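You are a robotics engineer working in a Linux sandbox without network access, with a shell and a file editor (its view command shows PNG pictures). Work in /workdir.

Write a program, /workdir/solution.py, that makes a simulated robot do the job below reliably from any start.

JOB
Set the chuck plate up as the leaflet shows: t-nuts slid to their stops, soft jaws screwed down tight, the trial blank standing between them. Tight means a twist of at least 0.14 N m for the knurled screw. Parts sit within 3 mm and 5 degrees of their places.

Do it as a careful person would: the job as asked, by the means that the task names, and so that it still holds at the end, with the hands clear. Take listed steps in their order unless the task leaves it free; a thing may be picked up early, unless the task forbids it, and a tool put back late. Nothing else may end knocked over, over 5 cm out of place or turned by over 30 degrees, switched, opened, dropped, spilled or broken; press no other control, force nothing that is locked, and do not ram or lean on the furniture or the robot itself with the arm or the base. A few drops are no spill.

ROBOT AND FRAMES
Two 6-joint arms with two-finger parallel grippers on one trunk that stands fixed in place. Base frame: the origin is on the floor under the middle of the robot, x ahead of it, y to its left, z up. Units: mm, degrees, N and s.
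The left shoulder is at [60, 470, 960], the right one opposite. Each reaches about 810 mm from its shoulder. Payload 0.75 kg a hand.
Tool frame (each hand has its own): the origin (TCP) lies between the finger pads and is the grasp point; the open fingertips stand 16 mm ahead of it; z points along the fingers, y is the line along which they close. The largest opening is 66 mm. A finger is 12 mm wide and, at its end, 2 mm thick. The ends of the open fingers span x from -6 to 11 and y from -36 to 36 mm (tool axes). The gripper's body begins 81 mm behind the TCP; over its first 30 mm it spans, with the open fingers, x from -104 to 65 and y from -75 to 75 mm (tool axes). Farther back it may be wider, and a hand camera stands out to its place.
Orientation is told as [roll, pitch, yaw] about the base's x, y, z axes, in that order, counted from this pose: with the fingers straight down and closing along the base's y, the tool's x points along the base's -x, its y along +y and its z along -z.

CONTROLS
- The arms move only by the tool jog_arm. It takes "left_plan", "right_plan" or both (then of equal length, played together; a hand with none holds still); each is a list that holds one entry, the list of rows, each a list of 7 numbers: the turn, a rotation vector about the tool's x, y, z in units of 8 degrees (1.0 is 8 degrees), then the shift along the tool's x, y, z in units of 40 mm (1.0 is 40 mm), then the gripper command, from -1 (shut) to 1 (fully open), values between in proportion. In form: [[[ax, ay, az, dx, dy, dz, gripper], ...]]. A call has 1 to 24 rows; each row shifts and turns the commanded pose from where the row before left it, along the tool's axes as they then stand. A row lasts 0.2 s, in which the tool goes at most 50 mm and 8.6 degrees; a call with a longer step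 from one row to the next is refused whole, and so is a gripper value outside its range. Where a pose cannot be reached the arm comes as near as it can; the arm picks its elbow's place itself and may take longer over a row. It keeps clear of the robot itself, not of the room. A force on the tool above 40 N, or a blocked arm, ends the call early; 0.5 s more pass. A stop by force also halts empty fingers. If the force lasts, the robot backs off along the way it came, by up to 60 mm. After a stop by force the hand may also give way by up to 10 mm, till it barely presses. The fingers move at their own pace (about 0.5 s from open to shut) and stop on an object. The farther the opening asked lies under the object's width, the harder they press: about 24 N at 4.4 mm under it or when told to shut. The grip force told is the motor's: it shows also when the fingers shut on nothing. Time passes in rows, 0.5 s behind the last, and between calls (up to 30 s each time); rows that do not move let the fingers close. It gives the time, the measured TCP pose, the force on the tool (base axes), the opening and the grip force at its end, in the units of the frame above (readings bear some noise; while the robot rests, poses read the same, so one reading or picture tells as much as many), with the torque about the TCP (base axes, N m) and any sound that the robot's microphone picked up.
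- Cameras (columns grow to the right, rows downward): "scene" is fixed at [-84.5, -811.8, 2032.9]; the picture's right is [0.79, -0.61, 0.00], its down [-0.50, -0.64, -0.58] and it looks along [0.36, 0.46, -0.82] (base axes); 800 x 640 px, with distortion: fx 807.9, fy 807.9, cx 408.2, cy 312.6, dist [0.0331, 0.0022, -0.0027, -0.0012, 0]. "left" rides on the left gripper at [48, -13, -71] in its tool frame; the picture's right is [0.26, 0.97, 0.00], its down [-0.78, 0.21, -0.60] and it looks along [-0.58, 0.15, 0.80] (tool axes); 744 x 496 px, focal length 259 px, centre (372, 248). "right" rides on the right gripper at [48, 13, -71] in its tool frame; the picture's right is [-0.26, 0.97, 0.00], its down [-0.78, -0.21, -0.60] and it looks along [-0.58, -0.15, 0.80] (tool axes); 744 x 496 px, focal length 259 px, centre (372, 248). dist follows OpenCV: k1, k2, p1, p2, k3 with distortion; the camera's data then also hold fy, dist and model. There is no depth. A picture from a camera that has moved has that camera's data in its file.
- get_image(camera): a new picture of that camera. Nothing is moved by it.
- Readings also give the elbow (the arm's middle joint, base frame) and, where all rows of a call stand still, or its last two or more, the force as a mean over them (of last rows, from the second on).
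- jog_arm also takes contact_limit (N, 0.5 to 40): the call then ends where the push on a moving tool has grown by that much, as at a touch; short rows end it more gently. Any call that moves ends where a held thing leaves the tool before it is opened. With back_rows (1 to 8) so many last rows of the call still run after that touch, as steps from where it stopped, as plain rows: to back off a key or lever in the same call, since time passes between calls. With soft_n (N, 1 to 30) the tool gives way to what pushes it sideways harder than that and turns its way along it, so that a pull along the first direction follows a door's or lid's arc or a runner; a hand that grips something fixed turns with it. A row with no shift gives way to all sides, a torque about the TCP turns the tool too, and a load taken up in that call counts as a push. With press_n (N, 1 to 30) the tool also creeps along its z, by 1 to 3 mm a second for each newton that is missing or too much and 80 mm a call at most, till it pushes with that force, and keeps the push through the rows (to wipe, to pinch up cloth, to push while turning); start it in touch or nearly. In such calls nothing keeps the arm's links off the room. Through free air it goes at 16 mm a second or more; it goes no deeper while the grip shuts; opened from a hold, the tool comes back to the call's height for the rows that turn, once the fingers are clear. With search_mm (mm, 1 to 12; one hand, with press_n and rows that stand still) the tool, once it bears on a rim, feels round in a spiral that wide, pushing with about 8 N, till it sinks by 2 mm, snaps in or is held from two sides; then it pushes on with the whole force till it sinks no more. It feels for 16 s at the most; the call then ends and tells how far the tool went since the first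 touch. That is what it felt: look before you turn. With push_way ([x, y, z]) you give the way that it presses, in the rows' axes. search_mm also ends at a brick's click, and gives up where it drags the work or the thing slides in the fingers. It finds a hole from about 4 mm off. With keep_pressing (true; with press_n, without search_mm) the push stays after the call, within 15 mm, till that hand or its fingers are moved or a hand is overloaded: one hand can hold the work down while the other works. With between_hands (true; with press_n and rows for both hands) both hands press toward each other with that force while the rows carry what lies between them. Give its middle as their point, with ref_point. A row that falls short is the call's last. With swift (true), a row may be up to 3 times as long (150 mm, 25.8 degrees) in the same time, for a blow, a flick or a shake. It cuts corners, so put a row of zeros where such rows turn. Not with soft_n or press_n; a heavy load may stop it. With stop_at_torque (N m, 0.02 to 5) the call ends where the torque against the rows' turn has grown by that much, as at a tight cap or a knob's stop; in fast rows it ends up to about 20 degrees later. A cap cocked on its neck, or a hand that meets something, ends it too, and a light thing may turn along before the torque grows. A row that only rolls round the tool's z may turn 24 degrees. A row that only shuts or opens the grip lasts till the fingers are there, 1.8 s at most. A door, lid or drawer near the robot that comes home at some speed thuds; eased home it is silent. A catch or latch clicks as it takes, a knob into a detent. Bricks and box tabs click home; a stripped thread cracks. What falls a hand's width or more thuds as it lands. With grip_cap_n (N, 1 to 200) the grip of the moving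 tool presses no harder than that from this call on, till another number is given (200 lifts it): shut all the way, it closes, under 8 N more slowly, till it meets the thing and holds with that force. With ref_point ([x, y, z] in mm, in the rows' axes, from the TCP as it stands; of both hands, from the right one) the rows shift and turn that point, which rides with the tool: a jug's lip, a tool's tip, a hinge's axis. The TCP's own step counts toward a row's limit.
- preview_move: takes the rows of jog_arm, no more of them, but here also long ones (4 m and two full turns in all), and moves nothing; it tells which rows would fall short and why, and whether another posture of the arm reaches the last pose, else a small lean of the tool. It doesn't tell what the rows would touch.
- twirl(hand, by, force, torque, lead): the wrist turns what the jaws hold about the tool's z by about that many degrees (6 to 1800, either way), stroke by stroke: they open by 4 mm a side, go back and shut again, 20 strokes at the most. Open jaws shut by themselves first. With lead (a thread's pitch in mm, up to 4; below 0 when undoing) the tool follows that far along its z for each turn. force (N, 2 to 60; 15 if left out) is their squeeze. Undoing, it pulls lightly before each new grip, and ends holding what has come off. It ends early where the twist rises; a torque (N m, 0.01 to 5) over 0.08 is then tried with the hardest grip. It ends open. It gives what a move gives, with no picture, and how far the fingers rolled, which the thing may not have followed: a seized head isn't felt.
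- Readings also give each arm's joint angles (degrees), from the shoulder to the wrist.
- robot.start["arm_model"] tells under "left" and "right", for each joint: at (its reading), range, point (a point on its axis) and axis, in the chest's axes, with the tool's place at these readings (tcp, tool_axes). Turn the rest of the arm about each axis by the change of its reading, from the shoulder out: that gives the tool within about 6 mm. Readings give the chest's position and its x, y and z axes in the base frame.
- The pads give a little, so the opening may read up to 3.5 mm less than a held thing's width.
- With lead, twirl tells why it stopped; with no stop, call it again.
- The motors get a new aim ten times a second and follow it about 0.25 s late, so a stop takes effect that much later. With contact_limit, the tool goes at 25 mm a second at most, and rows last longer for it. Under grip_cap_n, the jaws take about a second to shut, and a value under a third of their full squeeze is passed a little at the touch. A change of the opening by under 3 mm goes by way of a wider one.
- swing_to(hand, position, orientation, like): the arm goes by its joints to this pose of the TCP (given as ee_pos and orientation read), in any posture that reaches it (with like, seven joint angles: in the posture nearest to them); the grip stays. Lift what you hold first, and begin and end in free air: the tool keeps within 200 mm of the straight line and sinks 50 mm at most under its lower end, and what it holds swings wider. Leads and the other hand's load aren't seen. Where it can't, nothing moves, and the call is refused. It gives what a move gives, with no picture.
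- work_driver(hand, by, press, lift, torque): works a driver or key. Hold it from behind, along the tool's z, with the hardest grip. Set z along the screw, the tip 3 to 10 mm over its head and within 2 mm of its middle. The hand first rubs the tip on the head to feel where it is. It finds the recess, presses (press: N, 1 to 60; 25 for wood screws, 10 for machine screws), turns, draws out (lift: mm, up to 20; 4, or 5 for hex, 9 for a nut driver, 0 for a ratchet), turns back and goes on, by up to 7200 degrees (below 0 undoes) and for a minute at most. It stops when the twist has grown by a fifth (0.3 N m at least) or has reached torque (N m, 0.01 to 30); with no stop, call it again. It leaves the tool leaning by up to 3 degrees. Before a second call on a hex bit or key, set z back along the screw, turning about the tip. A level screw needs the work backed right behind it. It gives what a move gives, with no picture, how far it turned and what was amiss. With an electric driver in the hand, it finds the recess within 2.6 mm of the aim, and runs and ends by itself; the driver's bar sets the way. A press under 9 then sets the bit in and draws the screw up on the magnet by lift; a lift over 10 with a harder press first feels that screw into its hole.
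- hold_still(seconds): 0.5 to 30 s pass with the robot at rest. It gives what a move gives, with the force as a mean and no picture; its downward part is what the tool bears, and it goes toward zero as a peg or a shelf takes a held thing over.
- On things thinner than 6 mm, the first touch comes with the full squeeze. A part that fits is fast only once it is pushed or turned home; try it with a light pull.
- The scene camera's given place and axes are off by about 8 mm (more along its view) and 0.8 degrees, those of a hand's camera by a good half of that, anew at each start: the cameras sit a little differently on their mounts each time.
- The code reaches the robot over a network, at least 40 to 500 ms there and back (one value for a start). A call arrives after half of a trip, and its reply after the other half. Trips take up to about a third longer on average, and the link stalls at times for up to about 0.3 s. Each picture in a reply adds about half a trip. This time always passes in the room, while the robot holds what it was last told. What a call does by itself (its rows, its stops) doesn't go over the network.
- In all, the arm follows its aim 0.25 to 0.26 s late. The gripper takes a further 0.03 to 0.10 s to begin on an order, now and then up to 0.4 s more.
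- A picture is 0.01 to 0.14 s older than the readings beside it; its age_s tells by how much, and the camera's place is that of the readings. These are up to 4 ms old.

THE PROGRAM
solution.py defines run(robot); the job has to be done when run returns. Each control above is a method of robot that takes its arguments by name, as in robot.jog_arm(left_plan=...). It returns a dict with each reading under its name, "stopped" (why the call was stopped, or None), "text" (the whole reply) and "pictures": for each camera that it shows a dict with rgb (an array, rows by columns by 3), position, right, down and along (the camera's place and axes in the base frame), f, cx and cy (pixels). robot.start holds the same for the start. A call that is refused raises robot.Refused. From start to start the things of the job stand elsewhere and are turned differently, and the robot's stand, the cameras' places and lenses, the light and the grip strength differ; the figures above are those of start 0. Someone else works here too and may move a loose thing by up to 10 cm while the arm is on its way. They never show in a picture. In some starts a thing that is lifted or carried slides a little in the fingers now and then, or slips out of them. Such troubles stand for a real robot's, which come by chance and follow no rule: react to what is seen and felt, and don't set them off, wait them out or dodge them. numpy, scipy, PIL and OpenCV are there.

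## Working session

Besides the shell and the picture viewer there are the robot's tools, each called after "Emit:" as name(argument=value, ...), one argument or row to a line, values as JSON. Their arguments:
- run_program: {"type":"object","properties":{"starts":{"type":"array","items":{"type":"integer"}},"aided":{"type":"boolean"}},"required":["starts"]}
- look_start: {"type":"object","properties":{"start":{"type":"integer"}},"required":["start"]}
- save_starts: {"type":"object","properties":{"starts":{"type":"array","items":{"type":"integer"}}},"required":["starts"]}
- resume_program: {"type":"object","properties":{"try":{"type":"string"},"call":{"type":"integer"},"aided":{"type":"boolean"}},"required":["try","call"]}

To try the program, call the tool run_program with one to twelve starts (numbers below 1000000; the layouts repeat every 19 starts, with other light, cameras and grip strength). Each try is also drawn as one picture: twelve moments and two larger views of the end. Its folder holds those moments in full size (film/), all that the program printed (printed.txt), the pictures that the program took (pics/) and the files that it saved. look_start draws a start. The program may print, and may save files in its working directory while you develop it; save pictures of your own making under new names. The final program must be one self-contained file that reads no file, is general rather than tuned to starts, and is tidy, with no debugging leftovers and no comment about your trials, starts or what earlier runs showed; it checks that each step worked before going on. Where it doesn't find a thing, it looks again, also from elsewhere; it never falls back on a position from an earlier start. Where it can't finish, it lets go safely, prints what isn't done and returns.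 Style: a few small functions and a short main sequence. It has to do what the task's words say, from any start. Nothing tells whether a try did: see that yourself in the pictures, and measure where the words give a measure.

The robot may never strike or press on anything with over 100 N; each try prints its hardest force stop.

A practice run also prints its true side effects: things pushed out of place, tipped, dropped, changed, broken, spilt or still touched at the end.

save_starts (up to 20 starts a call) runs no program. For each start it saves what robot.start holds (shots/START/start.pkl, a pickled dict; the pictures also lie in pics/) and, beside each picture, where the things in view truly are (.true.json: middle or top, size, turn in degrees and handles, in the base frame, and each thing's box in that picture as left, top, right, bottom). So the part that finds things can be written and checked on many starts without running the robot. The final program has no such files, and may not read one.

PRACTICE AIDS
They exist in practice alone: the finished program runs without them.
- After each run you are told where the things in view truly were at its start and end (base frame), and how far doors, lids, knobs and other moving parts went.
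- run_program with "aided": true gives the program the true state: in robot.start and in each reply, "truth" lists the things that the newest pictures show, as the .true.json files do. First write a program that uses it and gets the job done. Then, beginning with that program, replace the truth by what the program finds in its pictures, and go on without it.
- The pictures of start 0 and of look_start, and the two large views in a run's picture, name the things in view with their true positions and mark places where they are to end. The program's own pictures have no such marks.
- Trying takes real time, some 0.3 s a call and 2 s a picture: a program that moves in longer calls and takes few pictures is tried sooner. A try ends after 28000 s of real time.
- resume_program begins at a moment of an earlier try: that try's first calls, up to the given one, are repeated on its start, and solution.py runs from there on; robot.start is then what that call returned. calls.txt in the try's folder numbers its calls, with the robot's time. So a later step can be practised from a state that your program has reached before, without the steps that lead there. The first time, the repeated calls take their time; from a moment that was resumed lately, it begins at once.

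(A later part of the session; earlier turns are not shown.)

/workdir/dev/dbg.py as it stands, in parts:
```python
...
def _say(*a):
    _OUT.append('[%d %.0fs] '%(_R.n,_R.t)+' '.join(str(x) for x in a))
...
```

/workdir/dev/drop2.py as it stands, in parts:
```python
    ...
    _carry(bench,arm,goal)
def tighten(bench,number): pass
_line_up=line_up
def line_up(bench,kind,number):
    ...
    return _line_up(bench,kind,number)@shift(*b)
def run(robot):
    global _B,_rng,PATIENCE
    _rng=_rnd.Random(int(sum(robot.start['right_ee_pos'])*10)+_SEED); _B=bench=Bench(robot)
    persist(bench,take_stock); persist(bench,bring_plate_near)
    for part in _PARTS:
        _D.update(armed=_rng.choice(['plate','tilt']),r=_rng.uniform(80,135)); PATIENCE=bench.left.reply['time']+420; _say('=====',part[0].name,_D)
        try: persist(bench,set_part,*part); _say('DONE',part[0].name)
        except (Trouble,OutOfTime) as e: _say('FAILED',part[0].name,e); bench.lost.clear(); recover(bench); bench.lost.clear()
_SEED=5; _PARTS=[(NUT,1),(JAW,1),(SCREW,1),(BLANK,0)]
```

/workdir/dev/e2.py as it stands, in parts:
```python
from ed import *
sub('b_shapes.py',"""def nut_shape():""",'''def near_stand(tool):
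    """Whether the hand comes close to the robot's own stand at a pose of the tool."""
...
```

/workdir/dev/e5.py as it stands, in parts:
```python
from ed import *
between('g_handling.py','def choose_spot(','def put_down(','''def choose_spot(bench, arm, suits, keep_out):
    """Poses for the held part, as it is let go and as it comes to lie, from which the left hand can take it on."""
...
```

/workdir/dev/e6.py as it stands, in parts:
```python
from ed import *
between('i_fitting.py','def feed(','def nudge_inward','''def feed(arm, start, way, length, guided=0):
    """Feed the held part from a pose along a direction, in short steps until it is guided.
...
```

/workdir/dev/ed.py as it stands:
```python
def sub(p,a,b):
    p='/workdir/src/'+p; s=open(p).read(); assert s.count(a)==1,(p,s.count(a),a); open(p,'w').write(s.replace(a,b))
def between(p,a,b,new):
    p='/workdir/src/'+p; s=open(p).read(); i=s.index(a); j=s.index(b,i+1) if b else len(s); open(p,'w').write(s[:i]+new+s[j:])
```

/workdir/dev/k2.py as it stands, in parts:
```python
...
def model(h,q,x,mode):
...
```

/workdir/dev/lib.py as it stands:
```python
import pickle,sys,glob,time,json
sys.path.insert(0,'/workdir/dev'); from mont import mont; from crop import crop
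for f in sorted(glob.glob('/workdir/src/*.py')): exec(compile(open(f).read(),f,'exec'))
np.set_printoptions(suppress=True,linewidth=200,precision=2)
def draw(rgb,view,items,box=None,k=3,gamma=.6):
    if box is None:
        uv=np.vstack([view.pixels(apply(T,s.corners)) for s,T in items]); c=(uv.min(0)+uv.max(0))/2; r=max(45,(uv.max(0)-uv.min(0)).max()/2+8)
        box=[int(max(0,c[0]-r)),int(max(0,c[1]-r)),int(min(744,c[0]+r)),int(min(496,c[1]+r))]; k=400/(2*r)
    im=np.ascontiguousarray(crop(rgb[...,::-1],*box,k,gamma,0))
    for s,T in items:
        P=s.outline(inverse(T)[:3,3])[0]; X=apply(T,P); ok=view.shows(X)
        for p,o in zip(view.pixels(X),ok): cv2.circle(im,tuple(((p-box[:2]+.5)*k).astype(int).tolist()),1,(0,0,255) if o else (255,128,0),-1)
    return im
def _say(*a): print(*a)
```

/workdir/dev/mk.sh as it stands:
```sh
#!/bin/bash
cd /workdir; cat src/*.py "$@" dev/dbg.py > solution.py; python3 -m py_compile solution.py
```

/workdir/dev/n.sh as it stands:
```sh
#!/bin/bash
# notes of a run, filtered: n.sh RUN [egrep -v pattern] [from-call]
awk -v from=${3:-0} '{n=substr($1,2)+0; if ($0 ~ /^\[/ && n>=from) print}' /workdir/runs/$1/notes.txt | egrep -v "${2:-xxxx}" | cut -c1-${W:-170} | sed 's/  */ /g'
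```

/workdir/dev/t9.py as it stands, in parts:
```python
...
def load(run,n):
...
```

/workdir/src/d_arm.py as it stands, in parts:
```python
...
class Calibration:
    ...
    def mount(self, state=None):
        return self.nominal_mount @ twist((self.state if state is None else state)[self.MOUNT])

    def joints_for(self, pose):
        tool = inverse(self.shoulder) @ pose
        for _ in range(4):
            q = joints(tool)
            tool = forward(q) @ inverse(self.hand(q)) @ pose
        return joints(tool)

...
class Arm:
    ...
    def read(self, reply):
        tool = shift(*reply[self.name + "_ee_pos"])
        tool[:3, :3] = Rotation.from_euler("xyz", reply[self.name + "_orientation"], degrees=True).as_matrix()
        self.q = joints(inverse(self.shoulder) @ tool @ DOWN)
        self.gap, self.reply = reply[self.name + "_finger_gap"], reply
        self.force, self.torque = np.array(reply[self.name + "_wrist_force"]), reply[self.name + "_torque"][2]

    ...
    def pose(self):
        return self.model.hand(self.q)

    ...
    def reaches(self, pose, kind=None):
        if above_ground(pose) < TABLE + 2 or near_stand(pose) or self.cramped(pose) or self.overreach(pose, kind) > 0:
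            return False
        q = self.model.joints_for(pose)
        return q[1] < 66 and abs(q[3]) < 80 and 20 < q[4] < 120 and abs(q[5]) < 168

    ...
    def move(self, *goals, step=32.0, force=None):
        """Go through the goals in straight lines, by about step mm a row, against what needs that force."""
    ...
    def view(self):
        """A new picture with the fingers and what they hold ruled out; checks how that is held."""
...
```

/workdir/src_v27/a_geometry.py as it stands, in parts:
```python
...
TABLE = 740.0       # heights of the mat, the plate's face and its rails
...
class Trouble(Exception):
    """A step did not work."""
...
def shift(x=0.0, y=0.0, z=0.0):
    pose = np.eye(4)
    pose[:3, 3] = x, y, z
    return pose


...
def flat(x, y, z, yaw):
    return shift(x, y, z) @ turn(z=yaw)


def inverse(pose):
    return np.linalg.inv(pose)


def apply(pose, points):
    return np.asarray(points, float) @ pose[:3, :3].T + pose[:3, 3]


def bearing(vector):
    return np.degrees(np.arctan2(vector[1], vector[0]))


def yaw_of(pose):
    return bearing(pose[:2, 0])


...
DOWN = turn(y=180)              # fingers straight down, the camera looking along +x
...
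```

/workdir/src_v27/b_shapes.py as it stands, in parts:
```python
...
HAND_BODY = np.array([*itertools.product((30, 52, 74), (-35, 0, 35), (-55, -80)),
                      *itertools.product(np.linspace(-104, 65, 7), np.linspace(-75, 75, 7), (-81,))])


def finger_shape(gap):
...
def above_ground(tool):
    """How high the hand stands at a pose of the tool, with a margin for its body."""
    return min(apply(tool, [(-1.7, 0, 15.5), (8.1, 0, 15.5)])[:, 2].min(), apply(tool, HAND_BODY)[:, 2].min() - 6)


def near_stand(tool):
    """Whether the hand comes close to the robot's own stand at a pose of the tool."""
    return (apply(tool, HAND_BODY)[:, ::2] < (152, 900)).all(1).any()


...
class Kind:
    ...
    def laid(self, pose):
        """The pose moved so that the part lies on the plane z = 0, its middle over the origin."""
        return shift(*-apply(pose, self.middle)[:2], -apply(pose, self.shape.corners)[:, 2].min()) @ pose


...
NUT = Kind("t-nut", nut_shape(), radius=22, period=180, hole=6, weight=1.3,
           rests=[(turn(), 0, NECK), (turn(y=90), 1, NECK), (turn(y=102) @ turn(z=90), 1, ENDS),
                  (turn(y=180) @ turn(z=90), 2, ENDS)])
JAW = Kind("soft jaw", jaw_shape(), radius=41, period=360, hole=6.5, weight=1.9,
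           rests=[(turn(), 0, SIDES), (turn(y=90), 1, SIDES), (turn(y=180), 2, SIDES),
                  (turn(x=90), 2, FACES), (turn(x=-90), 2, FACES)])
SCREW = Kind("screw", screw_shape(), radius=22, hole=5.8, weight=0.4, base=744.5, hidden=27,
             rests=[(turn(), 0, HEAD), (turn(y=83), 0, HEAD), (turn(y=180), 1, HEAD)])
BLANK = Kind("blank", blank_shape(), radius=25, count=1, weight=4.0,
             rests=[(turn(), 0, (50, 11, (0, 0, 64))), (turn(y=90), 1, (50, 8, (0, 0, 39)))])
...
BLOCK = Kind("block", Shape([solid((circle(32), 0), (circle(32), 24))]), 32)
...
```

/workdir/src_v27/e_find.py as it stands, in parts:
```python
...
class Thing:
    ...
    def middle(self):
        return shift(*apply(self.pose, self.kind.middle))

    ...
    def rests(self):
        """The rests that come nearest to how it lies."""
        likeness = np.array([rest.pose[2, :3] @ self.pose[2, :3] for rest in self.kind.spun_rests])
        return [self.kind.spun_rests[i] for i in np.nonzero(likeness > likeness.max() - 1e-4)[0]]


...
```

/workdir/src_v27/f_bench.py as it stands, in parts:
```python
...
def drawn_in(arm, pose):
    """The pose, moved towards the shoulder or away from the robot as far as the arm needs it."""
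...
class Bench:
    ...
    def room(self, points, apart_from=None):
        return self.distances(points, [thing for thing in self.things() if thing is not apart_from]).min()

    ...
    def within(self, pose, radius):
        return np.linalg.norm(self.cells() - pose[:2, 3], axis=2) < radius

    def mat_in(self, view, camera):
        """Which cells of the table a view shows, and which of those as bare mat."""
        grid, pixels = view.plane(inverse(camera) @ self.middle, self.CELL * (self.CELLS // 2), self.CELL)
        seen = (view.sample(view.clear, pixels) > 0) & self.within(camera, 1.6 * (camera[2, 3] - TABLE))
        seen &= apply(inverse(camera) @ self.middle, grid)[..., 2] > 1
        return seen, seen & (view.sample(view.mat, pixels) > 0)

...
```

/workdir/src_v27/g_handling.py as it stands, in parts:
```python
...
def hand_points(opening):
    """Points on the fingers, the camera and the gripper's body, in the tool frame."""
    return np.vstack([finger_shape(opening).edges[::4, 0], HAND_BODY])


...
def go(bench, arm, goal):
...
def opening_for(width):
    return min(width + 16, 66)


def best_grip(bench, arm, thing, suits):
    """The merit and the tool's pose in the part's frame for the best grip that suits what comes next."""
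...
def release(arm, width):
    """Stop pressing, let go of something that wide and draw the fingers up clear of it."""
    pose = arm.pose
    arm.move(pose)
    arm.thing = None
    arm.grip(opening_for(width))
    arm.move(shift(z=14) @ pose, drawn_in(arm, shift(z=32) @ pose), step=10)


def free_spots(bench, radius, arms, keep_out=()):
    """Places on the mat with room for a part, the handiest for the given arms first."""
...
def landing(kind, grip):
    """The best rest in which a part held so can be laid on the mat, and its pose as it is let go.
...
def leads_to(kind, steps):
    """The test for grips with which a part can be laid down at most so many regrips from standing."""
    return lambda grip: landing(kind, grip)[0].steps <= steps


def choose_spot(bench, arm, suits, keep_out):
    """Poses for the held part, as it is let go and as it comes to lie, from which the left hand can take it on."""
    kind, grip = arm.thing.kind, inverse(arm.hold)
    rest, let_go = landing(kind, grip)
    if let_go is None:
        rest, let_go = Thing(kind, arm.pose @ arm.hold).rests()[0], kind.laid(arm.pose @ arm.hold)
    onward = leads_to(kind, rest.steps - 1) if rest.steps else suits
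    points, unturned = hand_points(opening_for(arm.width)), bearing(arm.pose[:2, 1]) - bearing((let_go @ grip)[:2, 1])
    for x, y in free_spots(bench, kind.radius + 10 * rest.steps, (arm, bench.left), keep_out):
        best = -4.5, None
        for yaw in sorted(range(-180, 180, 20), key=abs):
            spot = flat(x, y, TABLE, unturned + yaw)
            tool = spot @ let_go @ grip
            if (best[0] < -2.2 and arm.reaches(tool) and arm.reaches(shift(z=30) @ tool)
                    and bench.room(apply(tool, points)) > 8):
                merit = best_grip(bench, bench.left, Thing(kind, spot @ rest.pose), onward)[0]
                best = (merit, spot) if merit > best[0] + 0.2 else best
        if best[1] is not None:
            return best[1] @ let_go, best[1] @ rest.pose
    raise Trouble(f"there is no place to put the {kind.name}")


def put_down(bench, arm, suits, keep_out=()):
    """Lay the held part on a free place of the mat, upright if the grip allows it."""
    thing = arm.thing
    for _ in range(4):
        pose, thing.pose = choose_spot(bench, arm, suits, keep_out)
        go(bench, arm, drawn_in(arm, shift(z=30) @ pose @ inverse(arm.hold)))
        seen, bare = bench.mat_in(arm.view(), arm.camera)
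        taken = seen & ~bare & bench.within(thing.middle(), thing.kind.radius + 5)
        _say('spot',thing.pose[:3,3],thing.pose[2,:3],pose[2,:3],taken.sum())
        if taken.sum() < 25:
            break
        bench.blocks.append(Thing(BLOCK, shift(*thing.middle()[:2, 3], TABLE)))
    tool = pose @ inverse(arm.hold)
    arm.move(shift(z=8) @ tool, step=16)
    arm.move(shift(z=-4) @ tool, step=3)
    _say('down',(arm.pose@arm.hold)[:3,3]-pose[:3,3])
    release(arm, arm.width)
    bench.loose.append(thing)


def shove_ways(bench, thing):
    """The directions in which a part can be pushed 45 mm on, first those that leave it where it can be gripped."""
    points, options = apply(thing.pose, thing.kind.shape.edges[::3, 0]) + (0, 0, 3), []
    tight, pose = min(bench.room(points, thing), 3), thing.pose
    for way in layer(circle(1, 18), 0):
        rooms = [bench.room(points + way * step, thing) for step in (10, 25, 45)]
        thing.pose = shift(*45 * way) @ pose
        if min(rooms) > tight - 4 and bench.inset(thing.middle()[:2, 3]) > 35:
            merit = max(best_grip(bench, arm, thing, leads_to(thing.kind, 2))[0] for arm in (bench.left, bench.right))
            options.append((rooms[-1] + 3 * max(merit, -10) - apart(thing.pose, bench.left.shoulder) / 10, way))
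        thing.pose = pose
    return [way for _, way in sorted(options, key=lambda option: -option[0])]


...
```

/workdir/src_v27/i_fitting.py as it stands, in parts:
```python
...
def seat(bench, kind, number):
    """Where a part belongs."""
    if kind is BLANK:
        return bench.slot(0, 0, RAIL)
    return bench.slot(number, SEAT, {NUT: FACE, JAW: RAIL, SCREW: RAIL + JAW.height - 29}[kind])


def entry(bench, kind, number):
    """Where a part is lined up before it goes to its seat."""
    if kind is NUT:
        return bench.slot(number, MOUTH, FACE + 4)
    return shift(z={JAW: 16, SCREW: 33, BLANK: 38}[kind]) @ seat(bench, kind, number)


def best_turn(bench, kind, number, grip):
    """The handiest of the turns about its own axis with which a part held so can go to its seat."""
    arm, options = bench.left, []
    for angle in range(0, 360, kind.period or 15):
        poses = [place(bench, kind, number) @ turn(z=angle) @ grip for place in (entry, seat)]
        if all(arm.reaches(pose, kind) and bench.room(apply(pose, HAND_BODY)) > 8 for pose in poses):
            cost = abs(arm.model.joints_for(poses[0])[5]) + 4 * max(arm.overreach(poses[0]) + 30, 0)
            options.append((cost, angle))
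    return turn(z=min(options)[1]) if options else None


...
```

```bash
cd /workdir/dev; cat > e28.py <<'E'
from ed import *
sub('b_shapes','''    return (apply(tool, HAND_BODY)[:, ::2] < (152, 900)).all(1).any()''','''    return (apply(tool, [*HAND_BODY, HAND_REAR])[:, ::2] < (152, 900)).all(1).any()''')
sub('b_shapes','''np.linspace(-75, 75, 7), (-81,))])
''','''np.linspace(-75, 75, 7), (-81,))])
HAND_REAR = -104, 0, -170
''')
sub('i_fitting','''        if all(arm.reaches(pose, kind) and bench.room(apply(pose, HAND_BODY)) > 8 for pose in poses):
''','''        looks_down = (poses[0] @ arm.model.mount())[2, 2] < -0.15
        if looks_down and all(arm.reaches(pose, kind) and bench.room(apply(pose, HAND_BODY)) > 8 for pose in poses):
''')
between('g_handling','def choose_spot(','def shove_ways(','''def choose_spot(bench, arm, suits, keep_out):
    """Poses for the held part as it is let go and as it comes to lie, best where the left hand can take it on."""
    kind, grip = arm.thing.kind, inverse(arm.hold)
    rest, let_go = landing(kind, grip)
    if let_go is None:
        let_go = kind.laid(DOWN @ arm.hold)
        let_go = shift(z=max(3 - above_ground(let_go @ grip), 0)) @ let_go
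        rest = Thing(kind, let_go).rests()[0]
    onward = leads_to(kind, rest.steps - 1) if rest.steps else suits
    points, unturned = hand_points(opening_for(arm.width)), bearing(arm.pose[:2, 1]) - bearing((let_go @ grip)[:2, 1])
    best = -np.inf, None
    for x, y in free_spots(bench, kind.radius + 10 * rest.steps, (arm, bench.left), keep_out):
        for yaw in sorted(range(-180, 180, 20), key=abs):
            spot = flat(x, y, TABLE, unturned + yaw)
            tool = spot @ let_go @ grip
            if (best[0] < -2.2 and arm.reaches(tool) and arm.reaches(shift(z=30) @ tool)
                    and bench.room(apply(tool, points)) > 8):
                merit = max(best_grip(bench, bench.left, Thing(kind, spot @ rest.pose), onward)[0], -20)
                best = (merit, spot) if merit > best[0] + 0.2 else best
        if best[0] > -4.4:
            break
    if best[1] is None:
        raise Trouble(f"there is no place to put the {kind.name}")
    return best[1] @ let_go, best[1] @ rest.pose


def put_down(bench, arm, suits, keep_out=()):
    """Lay the held part on a free place of the mat, upright if the grip allows it."""
    thing = arm.thing
    for _ in range(4):
        pose, thing.pose = choose_spot(bench, arm, suits, keep_out)
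        go(bench, arm, drawn_in(arm, shift(z=30) @ pose @ inverse(arm.hold)))
        seen, bare = bench.mat_in(arm.view(), arm.camera)
        taken = seen & ~bare & bench.within(thing.middle(), thing.kind.radius + 5)
        tool = pose @ inverse(arm.hold)
        _say('spot',thing.pose[:3,3],thing.pose[2,:3],pose[2,:3],taken.sum(),above_ground(tool))
        if taken.sum() >= 25:
            bench.blocks.append(Thing(BLOCK, shift(*thing.middle()[:2, 3], TABLE)))
        elif above_ground(tool) > TABLE and bench.room(apply(tool, HAND_BODY)) > 3:
            break
    with contextlib.suppress(Stopped):
        arm.move(shift(z=8) @ tool, step=16)
        arm.move(shift(z=-4) @ tool, step=3)
    _say('down',(arm.pose@arm.hold)[:3,3]-pose[:3,3])
    bench.loose.append(thing)
    release(arm, arm.width)


''')
sub('g_handling','''    pose = arm.pose
    arm.move(pose)
    arm.thing = None
''','''    pose, arm.thing = arm.pose, None
    arm.move(pose)
''')
E
cat ed.py
```

```text
def sub(p,a,b):
    p='/workdir/src/'+p; s=open(p).read(); assert s.count(a)==1,(p,s.count(a),a); open(p,'w').write(s.replace(a,b))
def between(p,a,b,new):
    p='/workdir/src/'+p; s=open(p).read(); i=s.index(a); j=s.index(b,i+1) if b else len(s); open(p,'w').write(s[:i]+new+s[j:])
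```

```bash
cd /workdir/dev; sed -i "s/sub('\([a-z]_[a-z]*\)',/sub('\1.py',/; s/between('\([a-z]_[a-z]*\)',/between('\1.py',/" e28.py; python3 e28.py && awk 'length>120' ../src/*.py | grep -v _say; cat > t13.py <<'E'
from lib import *
def _say(*a): pass
import os
f=[x for x in glob.glob('/workdir/v/02*_*.pkl')]; print(f)
E
python3 t13.py
```

```text
['/workdir/v/024_start10_50.pkl', '/workdir/v/025_start12_255.pkl', '/workdir/v/025_start12_109.pkl', '/workdir/v/024_start10_330.pkl', '/workdir/v/025_start13_98.pkl', '/workdir/v/024_start16_349.pkl', '/workdir/v/025_start11_221.pkl', '/workdir/v/025_start13_268.pkl', '/workdir/v/025_start12_230.pkl', '/workdir/v/025_start6_399.pkl', '/workdir/v/025_start12_198.pkl', '/workdir/v/025_start12_358.pkl']
```

```bash
cd /workdir/dev; cat > t13.py <<'E'
from t9 import *
import lib
def _say(*a): pass
for run,n in ('025_start11',221),('025_start6',399),('025_start12',255):
    b,view=load(run,n); b.loose=[]; b.blocks=[]
    for k in range(3):
        b.fitted[NUT,k]=Thing(NUT,seat(b,NUT,k)); b.fitted[JAW,k]=Thing(JAW,seat(b,JAW,k))
    print(run,b.plate.pose[:2,3],yaw_of(b.plate.pose))
    for num in range(3):
        suits=lambda g: best_turn(b,SCREW,num,g) is not None
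        out=[]
        t=time.time()
        for xy in (330,300),(420,380):
            for yaw in range(0,360,60):
                th=Thing(SCREW,flat(*xy,TABLE,yaw)@SCREW.rests[1].pose); b.loose=[th]
                m,g=best_grip(b,b.left,th,suits)
                if g is None: out.append('-'); continue
                tool=entry(b,SCREW,num)@best_turn(b,SCREW,num,g)@g
                out.append('%.1f/%d'%(m,np.degrees(np.arccos(-tool[2,2]))))
        print(num,seat(b,SCREW,num)[:2,3].round(),out,'%.1fs'%(time.time()-t))
    b.loose=[]
    print(tool[:3,3],b.left.model.joints_for(tool))
E
python3 t13.py
```

```text
025_start11 [391.07  85.4 ] 63.094697366542924
0 [421. 144.] ['-1.2/67', '-0.8/67', '-', '-', '-0.8/67', '-1.3/67', '-1.1/43', '-0.9/67', '-0.4/67', '-', '-0.6/67', '-1.1/67'] 4.8s
1 [325.  82.] ['-1.2/67', '-0.8/67', '-', '-', '-0.8/67', '-1.3/67', '-1.1/43', '-0.9/67', '-0.4/66', '-', '-0.6/67', '-1.1/67'] 4.1s
2 [427.  30.] ['-1.2/58', '-0.8/58', '-', '-', '-0.8/59', '-1.3/58', '-1.1/43', '-0.9/58', '-0.4/58', '-', '-0.6/59', '-1.1/58'] 5.0s
[417.83  24.06 858.42] [-68.71  62.1   45.17  61.38  91.11  71.54]
025_start6 [367.26  84.62] 94.73554651099693
0 [362. 150.] ['-1.2/67', '-0.8/67', '-', '-', '-1.1/67', '-1.3/67', '-1.1/43', '-0.9/67', '-0.4/66', '-', '-0.6/67', '-1.1/67'] 5.5s
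1 [313.  47.] ['-1.2/59', '-0.8/59', '-', '-', '-4.7/59', '-7.3/59', '-1.1/43', '-0.9/59', '-0.4/58', '-', '-0.6/59', '-1.1/59'] 4.5s
2 [427.  56.] ['-1.2/67', '-0.8/67', '-', '-', '-1.1/67', '-1.3/67', '-1.1/43', '-0.9/67', '-0.4/66', '-', '-0.6/67', '-1.1/67'] 4.1s
[431.8   66.74 856.85] [-24.98  48.85  77.35 -71.32  72.44 -57.45]
025_start12 [414.06 110.33] 89.71361080028228
0 [414. 176.] ['-1.2/67', '-0.8/67', '-', '-', '-0.8/67', '-1.3/67', '-1.1/43', '-0.9/67', '-0.4/66', '-', '-0.6/67', '-1.1/67'] 4.9s
1 [357.  78.] ['-1.2/67', '-0.8/67', '-', '-', '-0.8/67', '-1.3/67', '-1.1/43', '-0.9/67', '-0.4/66', '-', '-0.6/67', '-1.1/67'] 4.6s
2 [471.  77.] ['-1.2/67', '-0.8/67', '-', '-', '-0.8/67', '-1.3/67', '-1.1/43', '-0.9/67', '-0.4/66', '-', '-0.6/67', '-1.1/67'] 4.1s
[476.79  86.87 856.85] [-23.75  58.35  57.44 -66.29  86.32 -64.51]
```

```bash
cd /workdir; cp -r src src_v28; python3 - <<'E'
s=open('/workdir/dev/drop2.py').read()
s=s.replace("def tighten(bench,number): pass\n","")
i=s.index('_line_up=line_up'); j=s.index('def run(robot)')
s=s[:i]+s[j:]
s=s.replace("armed=_rng.choice(['plate','tilt'])","armed='tilt' if part[0] is SCREW else None").replace("+420","+600").replace(",(BLANK,0)]","]")
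open('/workdir/dev/drop3.py','w').write(s)
E
dev/mk.sh dev/drop3.py; tail -12 dev/drop3.py
```

```text
            if arm.reaches(q) and bench.room(apply(q,HAND_BODY))>10: arm.move(q); _D['back']=p; break
        _letgo(arm)
    _carry(bench,arm,goal)
def run(robot):
    global _B,_rng,PATIENCE
    _rng=_rnd.Random(int(sum(robot.start['right_ee_pos'])*10)+_SEED); _B=bench=Bench(robot)
    persist(bench,take_stock); persist(bench,bring_plate_near)
    for part in _PARTS:
        _D.update(armed='tilt' if part[0] is SCREW else None,r=_rng.uniform(80,135)); PATIENCE=bench.left.reply['time']+600; _say('=====',part[0].name,_D)
        try: persist(bench,set_part,*part); _say('DONE',part[0].name)
        except (Trouble,OutOfTime) as e: _say('FAILED',part[0].name,e); bench.lost.clear(); recover(bench); bench.lost.clear()
_SEED=5; _PARTS=[(NUT,1),(JAW,1),(SCREW,1)]
```

Emit:
run_program(
  starts=[11,6],
  aided=true,
)

```text
start 11: the program ran to its end; ended at 561 s after 374 calls; force stops 0; side effects: none; picture: runs/028_start11/film.png
truly, at the start (base frame, mm): bare chuck plate middle [455.0, 20.0, 761.0], turned 180.0 degrees; t-nut middle [346.0, 367.0, 754.0], turned -22.0 degrees; soft jaw middle [373.0, -185.0, 757.0], turned -143.0 degrees; t-nut middle [274.0, 269.0, 754.0], turned -2.0 degrees; soft jaw middle [346.0, -270.0, 757.0], turned 155.0 degrees; t-nut middle [349.0, 263.0, 754.0], turned -135.0 degrees; soft jaw middle [488.0, -369.0, 757.0], turned -153.0 degrees; trial blank middle [532.0, -213.0, 777.0], turned 59.0 degrees; knurled screw middle [450.0, 367.0, 765.0], turned -54.0 degrees; knurled screw middle [479.0, 327.0, 765.0], turned -54.0 degrees; knurled screw middle [509.0, 287.0, 765.0], turned -54.0 degrees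; screw holder middle [479.0, 327.0, 751.0], turned -54.0 degrees
truly, at the end (base frame, mm): bare chuck plate middle [386.0, 103.0, 761.0], turned 179.0 degrees; soft jaw middle [326.0, 104.0, 799.0], turned 179.0 degrees; t-nut middle [274.0, 269.0, 754.0], turned -2.0 degrees; soft jaw middle [346.0, -270.0, 757.0], turned 155.0 degrees; t-nut middle [349.0, 263.0, 754.0], turned -135.0 degrees; soft jaw middle [488.0, -369.0, 757.0], turned -153.0 degrees; trial blank middle [532.0, -213.0, 777.0], turned 59.0 degrees; knurled screw middle [321.0, 103.0, 807.0], turned -83.0 degrees; knurled screw middle [479.0, 327.0, 765.0], turned -54.0 degrees; knurled screw middle [509.0, 287.0, 765.0], turned -54.0 degrees; screw holder middle [479.0, 327.0, 751.0], turned -54.0 degrees; leaflet middle [709.0, 55.0, 873.0], turned -90.0 degrees
Mishap: let go.

start 6: the program ran to its end; ended at 1212 s after 662 calls; force stops 0; side effects: cj nut2 on the floor; cj screw1 is still touched; picture: runs/028_start6/film.png
truly, at the start (base frame, mm): bare chuck plate middle [503.0, 58.0, 761.0], turned 37.0 degrees; t-nut middle [360.0, 427.0, 754.0], turned 145.0 degrees; soft jaw middle [377.0, -136.0, 757.0], turned -169.0 degrees; t-nut middle [439.0, 241.0, 754.0], turned 26.0 degrees; soft jaw middle [402.0, -232.0, 757.0], turned -179.0 degrees; t-nut middle [357.0, 268.0, 754.0], turned -10.0 degrees; soft jaw middle [512.0, -232.0, 757.0], turned 161.0 degrees; trial blank middle [494.0, -150.0, 777.0], turned -161.0 degrees; knurled screw middle [503.0, 412.0, 765.0], turned -120.0 degrees; knurled screw middle [478.0, 368.0, 765.0], turned -120.0 degrees; knurled screw middle [453.0, 325.0, 765.0], turned -120.0 degrees; screw holder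 middle [478.0, 368.0, 751.0], turned -120.0 degrees
truly, at the end (base frame, mm): bare chuck plate middle [403.0, 108.0, 761.0], turned 96.0 degrees; t-nut middle [363.0, 287.0, 758.0], turned 28.0 degrees; soft jaw middle [354.0, 73.0, 799.0], turned -144.0 degrees; soft jaw middle [402.0, -232.0, 757.0], turned -179.0 degrees; soft jaw middle [512.0, -232.0, 757.0], turned 161.0 degrees; trial blank middle [494.0, -150.0, 777.0], turned -161.0 degrees; knurled screw middle [503.0, 412.0, 765.0], turned -120.0 degrees; knurled screw middle [326.0, 167.0, 817.0], turned -151.0 degrees; knurled screw middle [453.0, 325.0, 765.0], turned -120.0 degrees; screw holder middle [478.0, 368.0, 751.0], turned -120.0 degrees
Mishap: the left arm: stopped in row 4 (left hand): the held thing left the tool; the commanded pose is now the measured one.
Mishap: the t-nut lies where the fingers cannot get at it.
Mishap: the t-nut lies where the fingers cannot get at it.
Mishap: the t-nut lies where the fingers cannot get at it.
Mishap: the t-nut lies where the fingers cannot get at it.
Mishap: the t-nut lies where the fingers cannot get at it.
Mishap: the t-nut lies where the fingers cannot get at it.
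Mishap: the t-nut lies where the fingers cannot get at it.
Mishap: the t-nut lies where the fingers cannot get at it.
Mishap: the t-nut lies where the fingers cannot get at it.
Mishap: the t-nut lies where the fingers cannot get at it.
Mishap: the t-nut lies where the fingers cannot get at it.
Mishap: the left arm: left hand out of reach, approached as far as the arm can.
Mishap: the left arm: left hand out of reach, approached as far as the arm can.
Mishap: let go.
Mishap: the plate could not be measured.
Mishap: the left arm: left hand out of reach, approached as far as the arm can.
Mishap: the left arm: left hand out of reach, approached as far as the arm can.
Mishap: the left arm: left hand out of reach, approached as far as the arm can.
Mishap: the left arm: left hand out of reach, approached as far as the arm can.
Mishap: the left arm: left hand out of reach, approached as far as the arm can.
Mishap: the left arm: left hand out of reach, approached as far as the arm can.
Mishap: the left arm: left hand out of reach, approached as far as the arm can.
Mishap: the left arm: left hand out of reach, approached as far as the arm can.
Mishap: the left arm: left hand out of reach, approached as far as the arm can.
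Mishap: the left arm: left hand out of reach, approached as far as the arm can.
~~~~~^^^^^^^^^^^^^^^^^^
  File "solution.py", line 2109, in carry
    _carry(bench,arm,goal)
    ~~~~~~^^^^^^^^^^^^^^^^
  File "solution.py", line 1088, in carry
    arm.move(*poses[1:], step=26)
    ~~~~~~~~^^^^^^^^^^^^^^^^^^^^^
  File "solution.py", line 649, in move
    self.send(aims)
    ~~~~~~~~~^^^^^^
  File "solution.py", line 2097, in _drop_send
    return _send(self,aims,**o)
  File "solution.py", line 627, in send
    raise Stopped(f"the {self.name} arm: {why or 'the part left the fingers'}")
<run_path>.Stopped: the left arm: left hand out of reach, approached as far as the arm can
```

```bash
cd /workdir/dev; W=220 ./n.sh 028_start6 'feed|hold|nudge|track|pull ' 98 | cut -c1-220 | head -150
```

```text
[99 168s] plate [-1.31 -1.41 -0.03] tries 1 from [-40. 0. 0.] [392.8 103.89] 96.1 [([403.0, 108.0], 96.0)]
[99 168s] PLAN [] [('t-nut', array([429., 237.]))]
[101 173s] found t-nut [430.37 236.47 740. ] 25.6 off 1.5 -0.5
[103 175s] found t-nut [526.02 245.7 740. ] 24.0 off 96.1 -1.5
[106 178s] found t-nut [524.61 245.59 740. ] 24.0 off 1.4 0.0
[108 181s] found t-nut [524.46 245.75 740. ] 24.3 off 0.2 0.2
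[117 192s] at grip [-0.07 0.84 0.46 0.03 -0.04 -0.11]
[118 193s] gap 17.6 18
[122 197s] spot [532. 248. 740.] [0. 0. 1.] [0. 0. 1.] 0 758.3985355182886
[124 201s] down [-1.04 0.02 -0.13]
[127 205s] PLAN [] []
[127 205s] ===== t-nut {'armed': None, 'r': 125.04230677948611}
[131 210s] found t-nut [349.12 264.28 740. ] 169.5 off 1.5 -0.3
[133 212s] found t-nut [349.09 264.26 740. ] 169.3 off 0.0 -0.2
[136 217s] at grip [ 0.34 -0.09 0.19 0.01 0.08 0.19]
[137 218s] gap 17.6 18
[142 227s] plate [ 1.08 -0.76 0.05] tries 1 from [40. 40. 24.] [393.44 105.05] 96.2 [([403.0, 108.0], 96.0)]
[144 231s] TROUBLE the left arm: stopped in row 4 (left hand): the held thing left the tool; the commanded pose is now the measured one
[144 231s] DROPPED t-nut [321.73 56.38 792.85]
[151 241s] HUNT 0.71 [335.01 58.67 785.07] [ 0.04 0.98 -0.18]
[155 256s] EXAMINE t-nut [('0.75', array([332., 63., 784.]), array([ 0. , -0.2, -1. ]))] [([345.0, 62.0, 789.0], 54)]
[155 256s] TROUBLE the t-nut lies where the fingers cannot get at it
[159 267s] HUNT 0.74 [331.65 61.48 789.18] [ 0.06 0.12 -0.99]
[163 281s] EXAMINE t-nut [('0.72', array([332., 63., 785.]), array([ 0. , -0.2, -1. ]))] [([345.0, 62.0, 789.0], 54)]
[163 281s] TROUBLE the t-nut lies where the fingers cannot get at it
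[167 292s] HUNT 0.74 [332.4 59.98 783.92] [ 0.06 -0.28 -0.96]
[171 307s] EXAMINE t-nut [('0.62', array([337., 54., 780.]), array([ 0.1, -0.3, -1. ]))] [([345.0, 62.0, 789.0], 54)]
[177 337s] HUNT 0.87 [336.54 55.86 808.56] [ 0.06 -0.02 -1. ]
[181 350s] EXAMINE t-nut [('0.69', array([337., 56., 781.]), array([-0. , -0.2, -1. ])), ('0.58', array([333., 61., 787.]), array([ 0.1, 0.9, -0.3]))] [([345.0, 62.0, 789.0], 54)]
[181 350s] TROUBLE the t-nut lies where the fingers cannot get at it
[183 368s] HUNT 0.82 [334.45 59.42 777.95] [-0.15 0.95 -0.29]
[187 382s] EXAMINE t-nut [('0.69', array([332., 63., 784.]), array([ 0. , -0.2, -1. ]))] [([345.0, 62.0, 789.0], 54)]
[187 382s] TROUBLE the t-nut lies where the fingers cannot get at it
[191 393s] HUNT 0.74 [323.74 67.4 802.6 ] [-0.28 -0. -0.96]
[195 407s] EXAMINE t-nut [('0.70', array([331., 63., 788.]), array([ 0.1, -0.2, -1. ])), ('0.57', array([334., 59., 787.]), array([-0.1, 1. , -0.2]))] [([345.0, 62.0, 789.0], 54)]
[195 407s] TROUBLE the t-nut lies where the fingers cannot get at it
[197 416s] HUNT 0.76 [331.81 61.18 787.77] [ 0.06 0.1 -0.99]
[201 431s] EXAMINE t-nut [('0.72', array([331., 62., 786.]), array([ 0.1, -0.2, -1. ]))] [([345.0, 62.0, 789.0], 54)]
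[201 431s] TROUBLE the t-nut lies where the fingers cannot get at it
[205 442s] HUNT 0.74 [331.28 61.79 789.27] [ 0.07 0.12 -0.99]
[209 457s] EXAMINE t-nut [('0.72', array([332., 62., 784.]), array([ 0.1, -0.2, -1. ]))] [([345.0, 62.0, 789.0], 54)]
[209 457s] TROUBLE the t-nut lies where the fingers cannot get at it
[213 468s] HUNT 0.77 [333.2 59.31 783.8 ] [ 0.06 0.06 -1. ]
[217 483s] EXAMINE t-nut [('0.70', array([332., 62., 784.]), array([ 0.1, -0.2, -1. ]))] [([345.0, 62.0, 789.0], 54)]
[217 483s] TROUBLE the t-nut lies where the fingers cannot get at it
[221 494s] HUNT 0.75 [333.74 58.6 782.62] [ 0.05 0.05 -1. ]
[225 509s] EXAMINE t-nut [('0.71', array([332., 63., 784.]), array([ 0. , -0.2, -1. ]))] [([345.0, 62.0, 789.0], 54)]
[225 509s] TROUBLE the t-nut lies where the fingers cannot get at it
[229 520s] HUNT 0.74 [333.49 59.05 783.29] [ 0.05 0.06 -1. ]
[233 535s] EXAMINE t-nut [('0.69', array([332., 60., 783.]), array([ 0.1, -0.3, -0.9]))] [([345.0, 62.0, 789.0], 54)]
[233 535s] TROUBLE the t-nut lies where the fingers cannot get at it
[237 550s] HUNT 0.75 [332.81 60.1 783.91] [ 0.04 -0.29 -0.96]
[241 565s] EXAMINE t-nut [('0.71', array([333., 63., 784.]), array([ 0. , -0.2, -1. ]))] [([345.0, 62.0, 789.0], 54)]
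[241 565s] TROUBLE the t-nut lies where the fingers cannot get at it
[241 565s] FAILED t-nut the t-nut lies where the fingers cannot get at it
[243 573s] ===== soft jaw {'armed': None, 'r': 92.1648171469642}
[245 577s] found t-nut [352.54 424.15 740. ] 144.6 off 0.5 -0.0
[247 579s] found t-nut [352.42 424.15 740. ] 144.4 off 0.1 -0.2
[255 589s] at grip [0.27 0.16 0.6 0.29 0.25 0.07]
[256 590s] gap 17.6 18
[261 600s] plate [ 0.74 -0.59 0.07] tries 1 from [40. 40. 24.] [393.95 105.85] 96.2 [([403.0, 108.0], 96.0)]
[269 610s] lined up [ 0.15 -0.16 -0.05] (0, 0)
[283 631s] NOT IN
[291 639s] lined up [-1.32 -0.77 -0.41] (0, -1.5)
[310 668s] NOT IN
[313 671s] lined up [ 0.5 -0.45 0.74] (0, 1.5)
[326 690s] NOT IN
[330 694s] lined up [-0.24 -0.26 0.35] (0, -3)
[337 704s] NOT IN
[341 708s] lined up [ 0.58 -0.04 -0.24] (0, 3)
[368 754s] NOT IN
[375 762s] plate [-0.04 0.13 -0.07] tries 2 from [80. 80. 54.] [393.83 105.8 ] 96.2 [([403.0, 108.0], 96.0)]
[380 770s] lined up [ 0.61 -0.68 -0.25] (0, 0)
[402 811s] NOT IN
[405 814s] lined up [-0.06 -0.59 0.03] (0, -1.5)
[412 824s] NOT IN
[416 828s] lined up [ 0.22 -0.86 0.53] (0, 1.5)
[423 838s] NOT IN
[426 842s] TROUBLE the left arm: left hand out of reach, approached as far as the arm can
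[428 848s] TROUBLE the left arm: left hand out of reach, approached as far as the arm can
[430 850s] spot [340. 296. 740.] [0. 0. 1.] [0. 0. 1.] 11 755.1787958669058
[432 855s] down [ 7.44 -8.92 7.25]
[439 867s] found t-nut [530.27 246.89 740. ] 24.4 off 2.1 0.1
[441 869s] found t-nut [530.15 247.08 740. ] 24.2 off 0.2 -0.1
[453 884s] at grip [ 0.42 0.17 0.4 -0.28 -0.08 -0.18]
[454 886s] gap 17.6 18
[459 896s] plate [0.35 0.22 0.02] tries 1 from [40. 40. 24.] [393.57 106.12] 96.2 [([403.0, 108.0], 96.0)]
[468 908s] lined up [-1.22 0.31 -0.31] (0, 0)
[479 925s] FIT t-nut 1
[483 929s] INSPECT t-nut [-0.8 -0. 0.03 -0.15 0.22 -0.04] 0.94
[488 941s] found soft jaw [ 383.92 -151.32 740. ] -170.9 off 0.2 -0.1
[490 943s] found soft jaw [ 383.93 -151.15 740. ] -171.1 off 0.2 -0.1
[493 948s] at grip [-0.36 -0.01 0.55 0. 0.13 -0.02]
[494 949s] gap 34.7 35
[498 956s] spot [349.04 -60.35 740. ] [0. 0. 1.] [0. 0. 1.] 18 756.4432148970146
[500 960s] down [ 1.1 0.15 -0.99]
[508 975s] found soft jaw [324.16 -49.22 740. ] 130.8 off 27.3 1.7
[510 977s] found soft jaw [324.14 -49.14 740. ] 130.8 off 0.1 0.0
[512 979s] found soft jaw [323.93 -49.04 740. ] 130.8 off 0.2 0.1
[518 988s] at grip [ 0.08 -0.29 0.25 0. -0.15 -0.07]
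[519 989s] gap 34.7 35
[524 997s] plate [-0.92 0.11 -0. ] tries 1 from [0. 0. 8.] [393.56 105.2 ] 96.2 [([403.0, 108.0], 96.0)]
[533 1009s] lined up [ 2.21 -2.22 6.64] (0, 0)
[538 1016s] FIT soft jaw 1
[542 1020s] INSPECT soft jaw [-0.34 -0.42 1.02 -0.07 0.18 -0.22] 0.87
[542 1020s] DONE soft jaw
[542 1020s] ===== screw {'armed': 'tilt', 'r': 123.95889461748516}
[543 1020s] INSPECT soft jaw [-0.35 -0.39 1.01 -0.07 0.16 -0.23] 0.88
[546 1029s] found screw [470.03 364.96 744.5 ] -1.8 off 0.3 -1.6
[548 1031s] found screw [470.19 365.03 744.5 ] -0.9 off 0.2 0.9
[561 1047s] at grip [-2.21 0.52 -1.92 0.02 -0.31 0.02]
[562 1048s] gap 17.1 19
[566 1055s] LETGO screw [314.71 327.04 821.93] r 235
[570 1062s] TROUBLE let go
[570 1062s] DROPPED screw [331.63 369.64 834.75]
[572 1065s] INSPECT soft jaw [-0.27 -1.34 0.5 0.06 0.08 -0.21] 0.84
[575 1070s] HUNT 0.85 [307.13 240.94 749.55] [-0.98 0. 0.19]
[579 1082s] EXAMINE screw [('0.84', array([306., 242., 749.]), array([-1. , -0. , 0.1]))] [([315.0, 245.0, 748.0], 83)]
[583 1093s] EXAMINE screw [('0.84', array([306., 242., 749.]), array([-1. , -0. , 0.1]))] [([315.0, 245.0, 748.0], 83)]
[595 1114s] at grip [-0.09 1.68 -1.19 -0.2 -0.26 0.15]
[596 1115s] gap 17.3 19
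[608 1137s] TROUBLE the plate could not be measured
[611 1144s] spot [467.26 224.43 745.83] [-0.99 0. 0.12] [-0.99 0. 0.12] 0 747.0963767995054
[613 1148s] down [-0.21 0.35 -1.07]
[619 1158s] INSPECT soft jaw [-0.25 -1.62 0.07 -0.03 0.23 -0.23] 0.73
[625 1168s] EXAMINE screw [('0.84', array([485., 238., 748.]), array([-1. , 0. , 0.1]))] [([493.0, 241.0, 748.0], 83)]
[637 1190s] at grip [-0.05 0.53 -1.27 -0.25 0.03 -1.84]
[638 1191s] gap 17.3 19
[640 1198s] TROUBLE the left arm: left hand out of reach, approached as far as the arm can
[641 1199s] TROUBLE the left arm: left hand out of reach, approached as far as the arm can
[642 1201s] TROUBLE the left arm: left hand out of reach, approached as far as the arm can
[643 1202s] TROUBLE the left arm: left hand out of reach, approached as far as the arm can
[644 1204s] TROUBLE the left arm: left hand out of reach, approached as far as the arm can
[645 1205s] TROUBLE the left arm: left hand out of reach, approached as far as the arm can
[646 1206s] TROUBLE the left arm: left hand out of reach, approached as far as the arm can
[647 1208s] TROUBLE the left arm: left hand out of reach, approached as far as the arm can
[648 1209s] TROUBLE the left arm: left hand out of reach, approached as far as the arm can
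[649 1211s] TROUBLE the left arm: left hand out of reach, approached as far as the arm can
[649 1211s] FAILED screw the left arm: left hand out of reach, approached as far as the arm can
```

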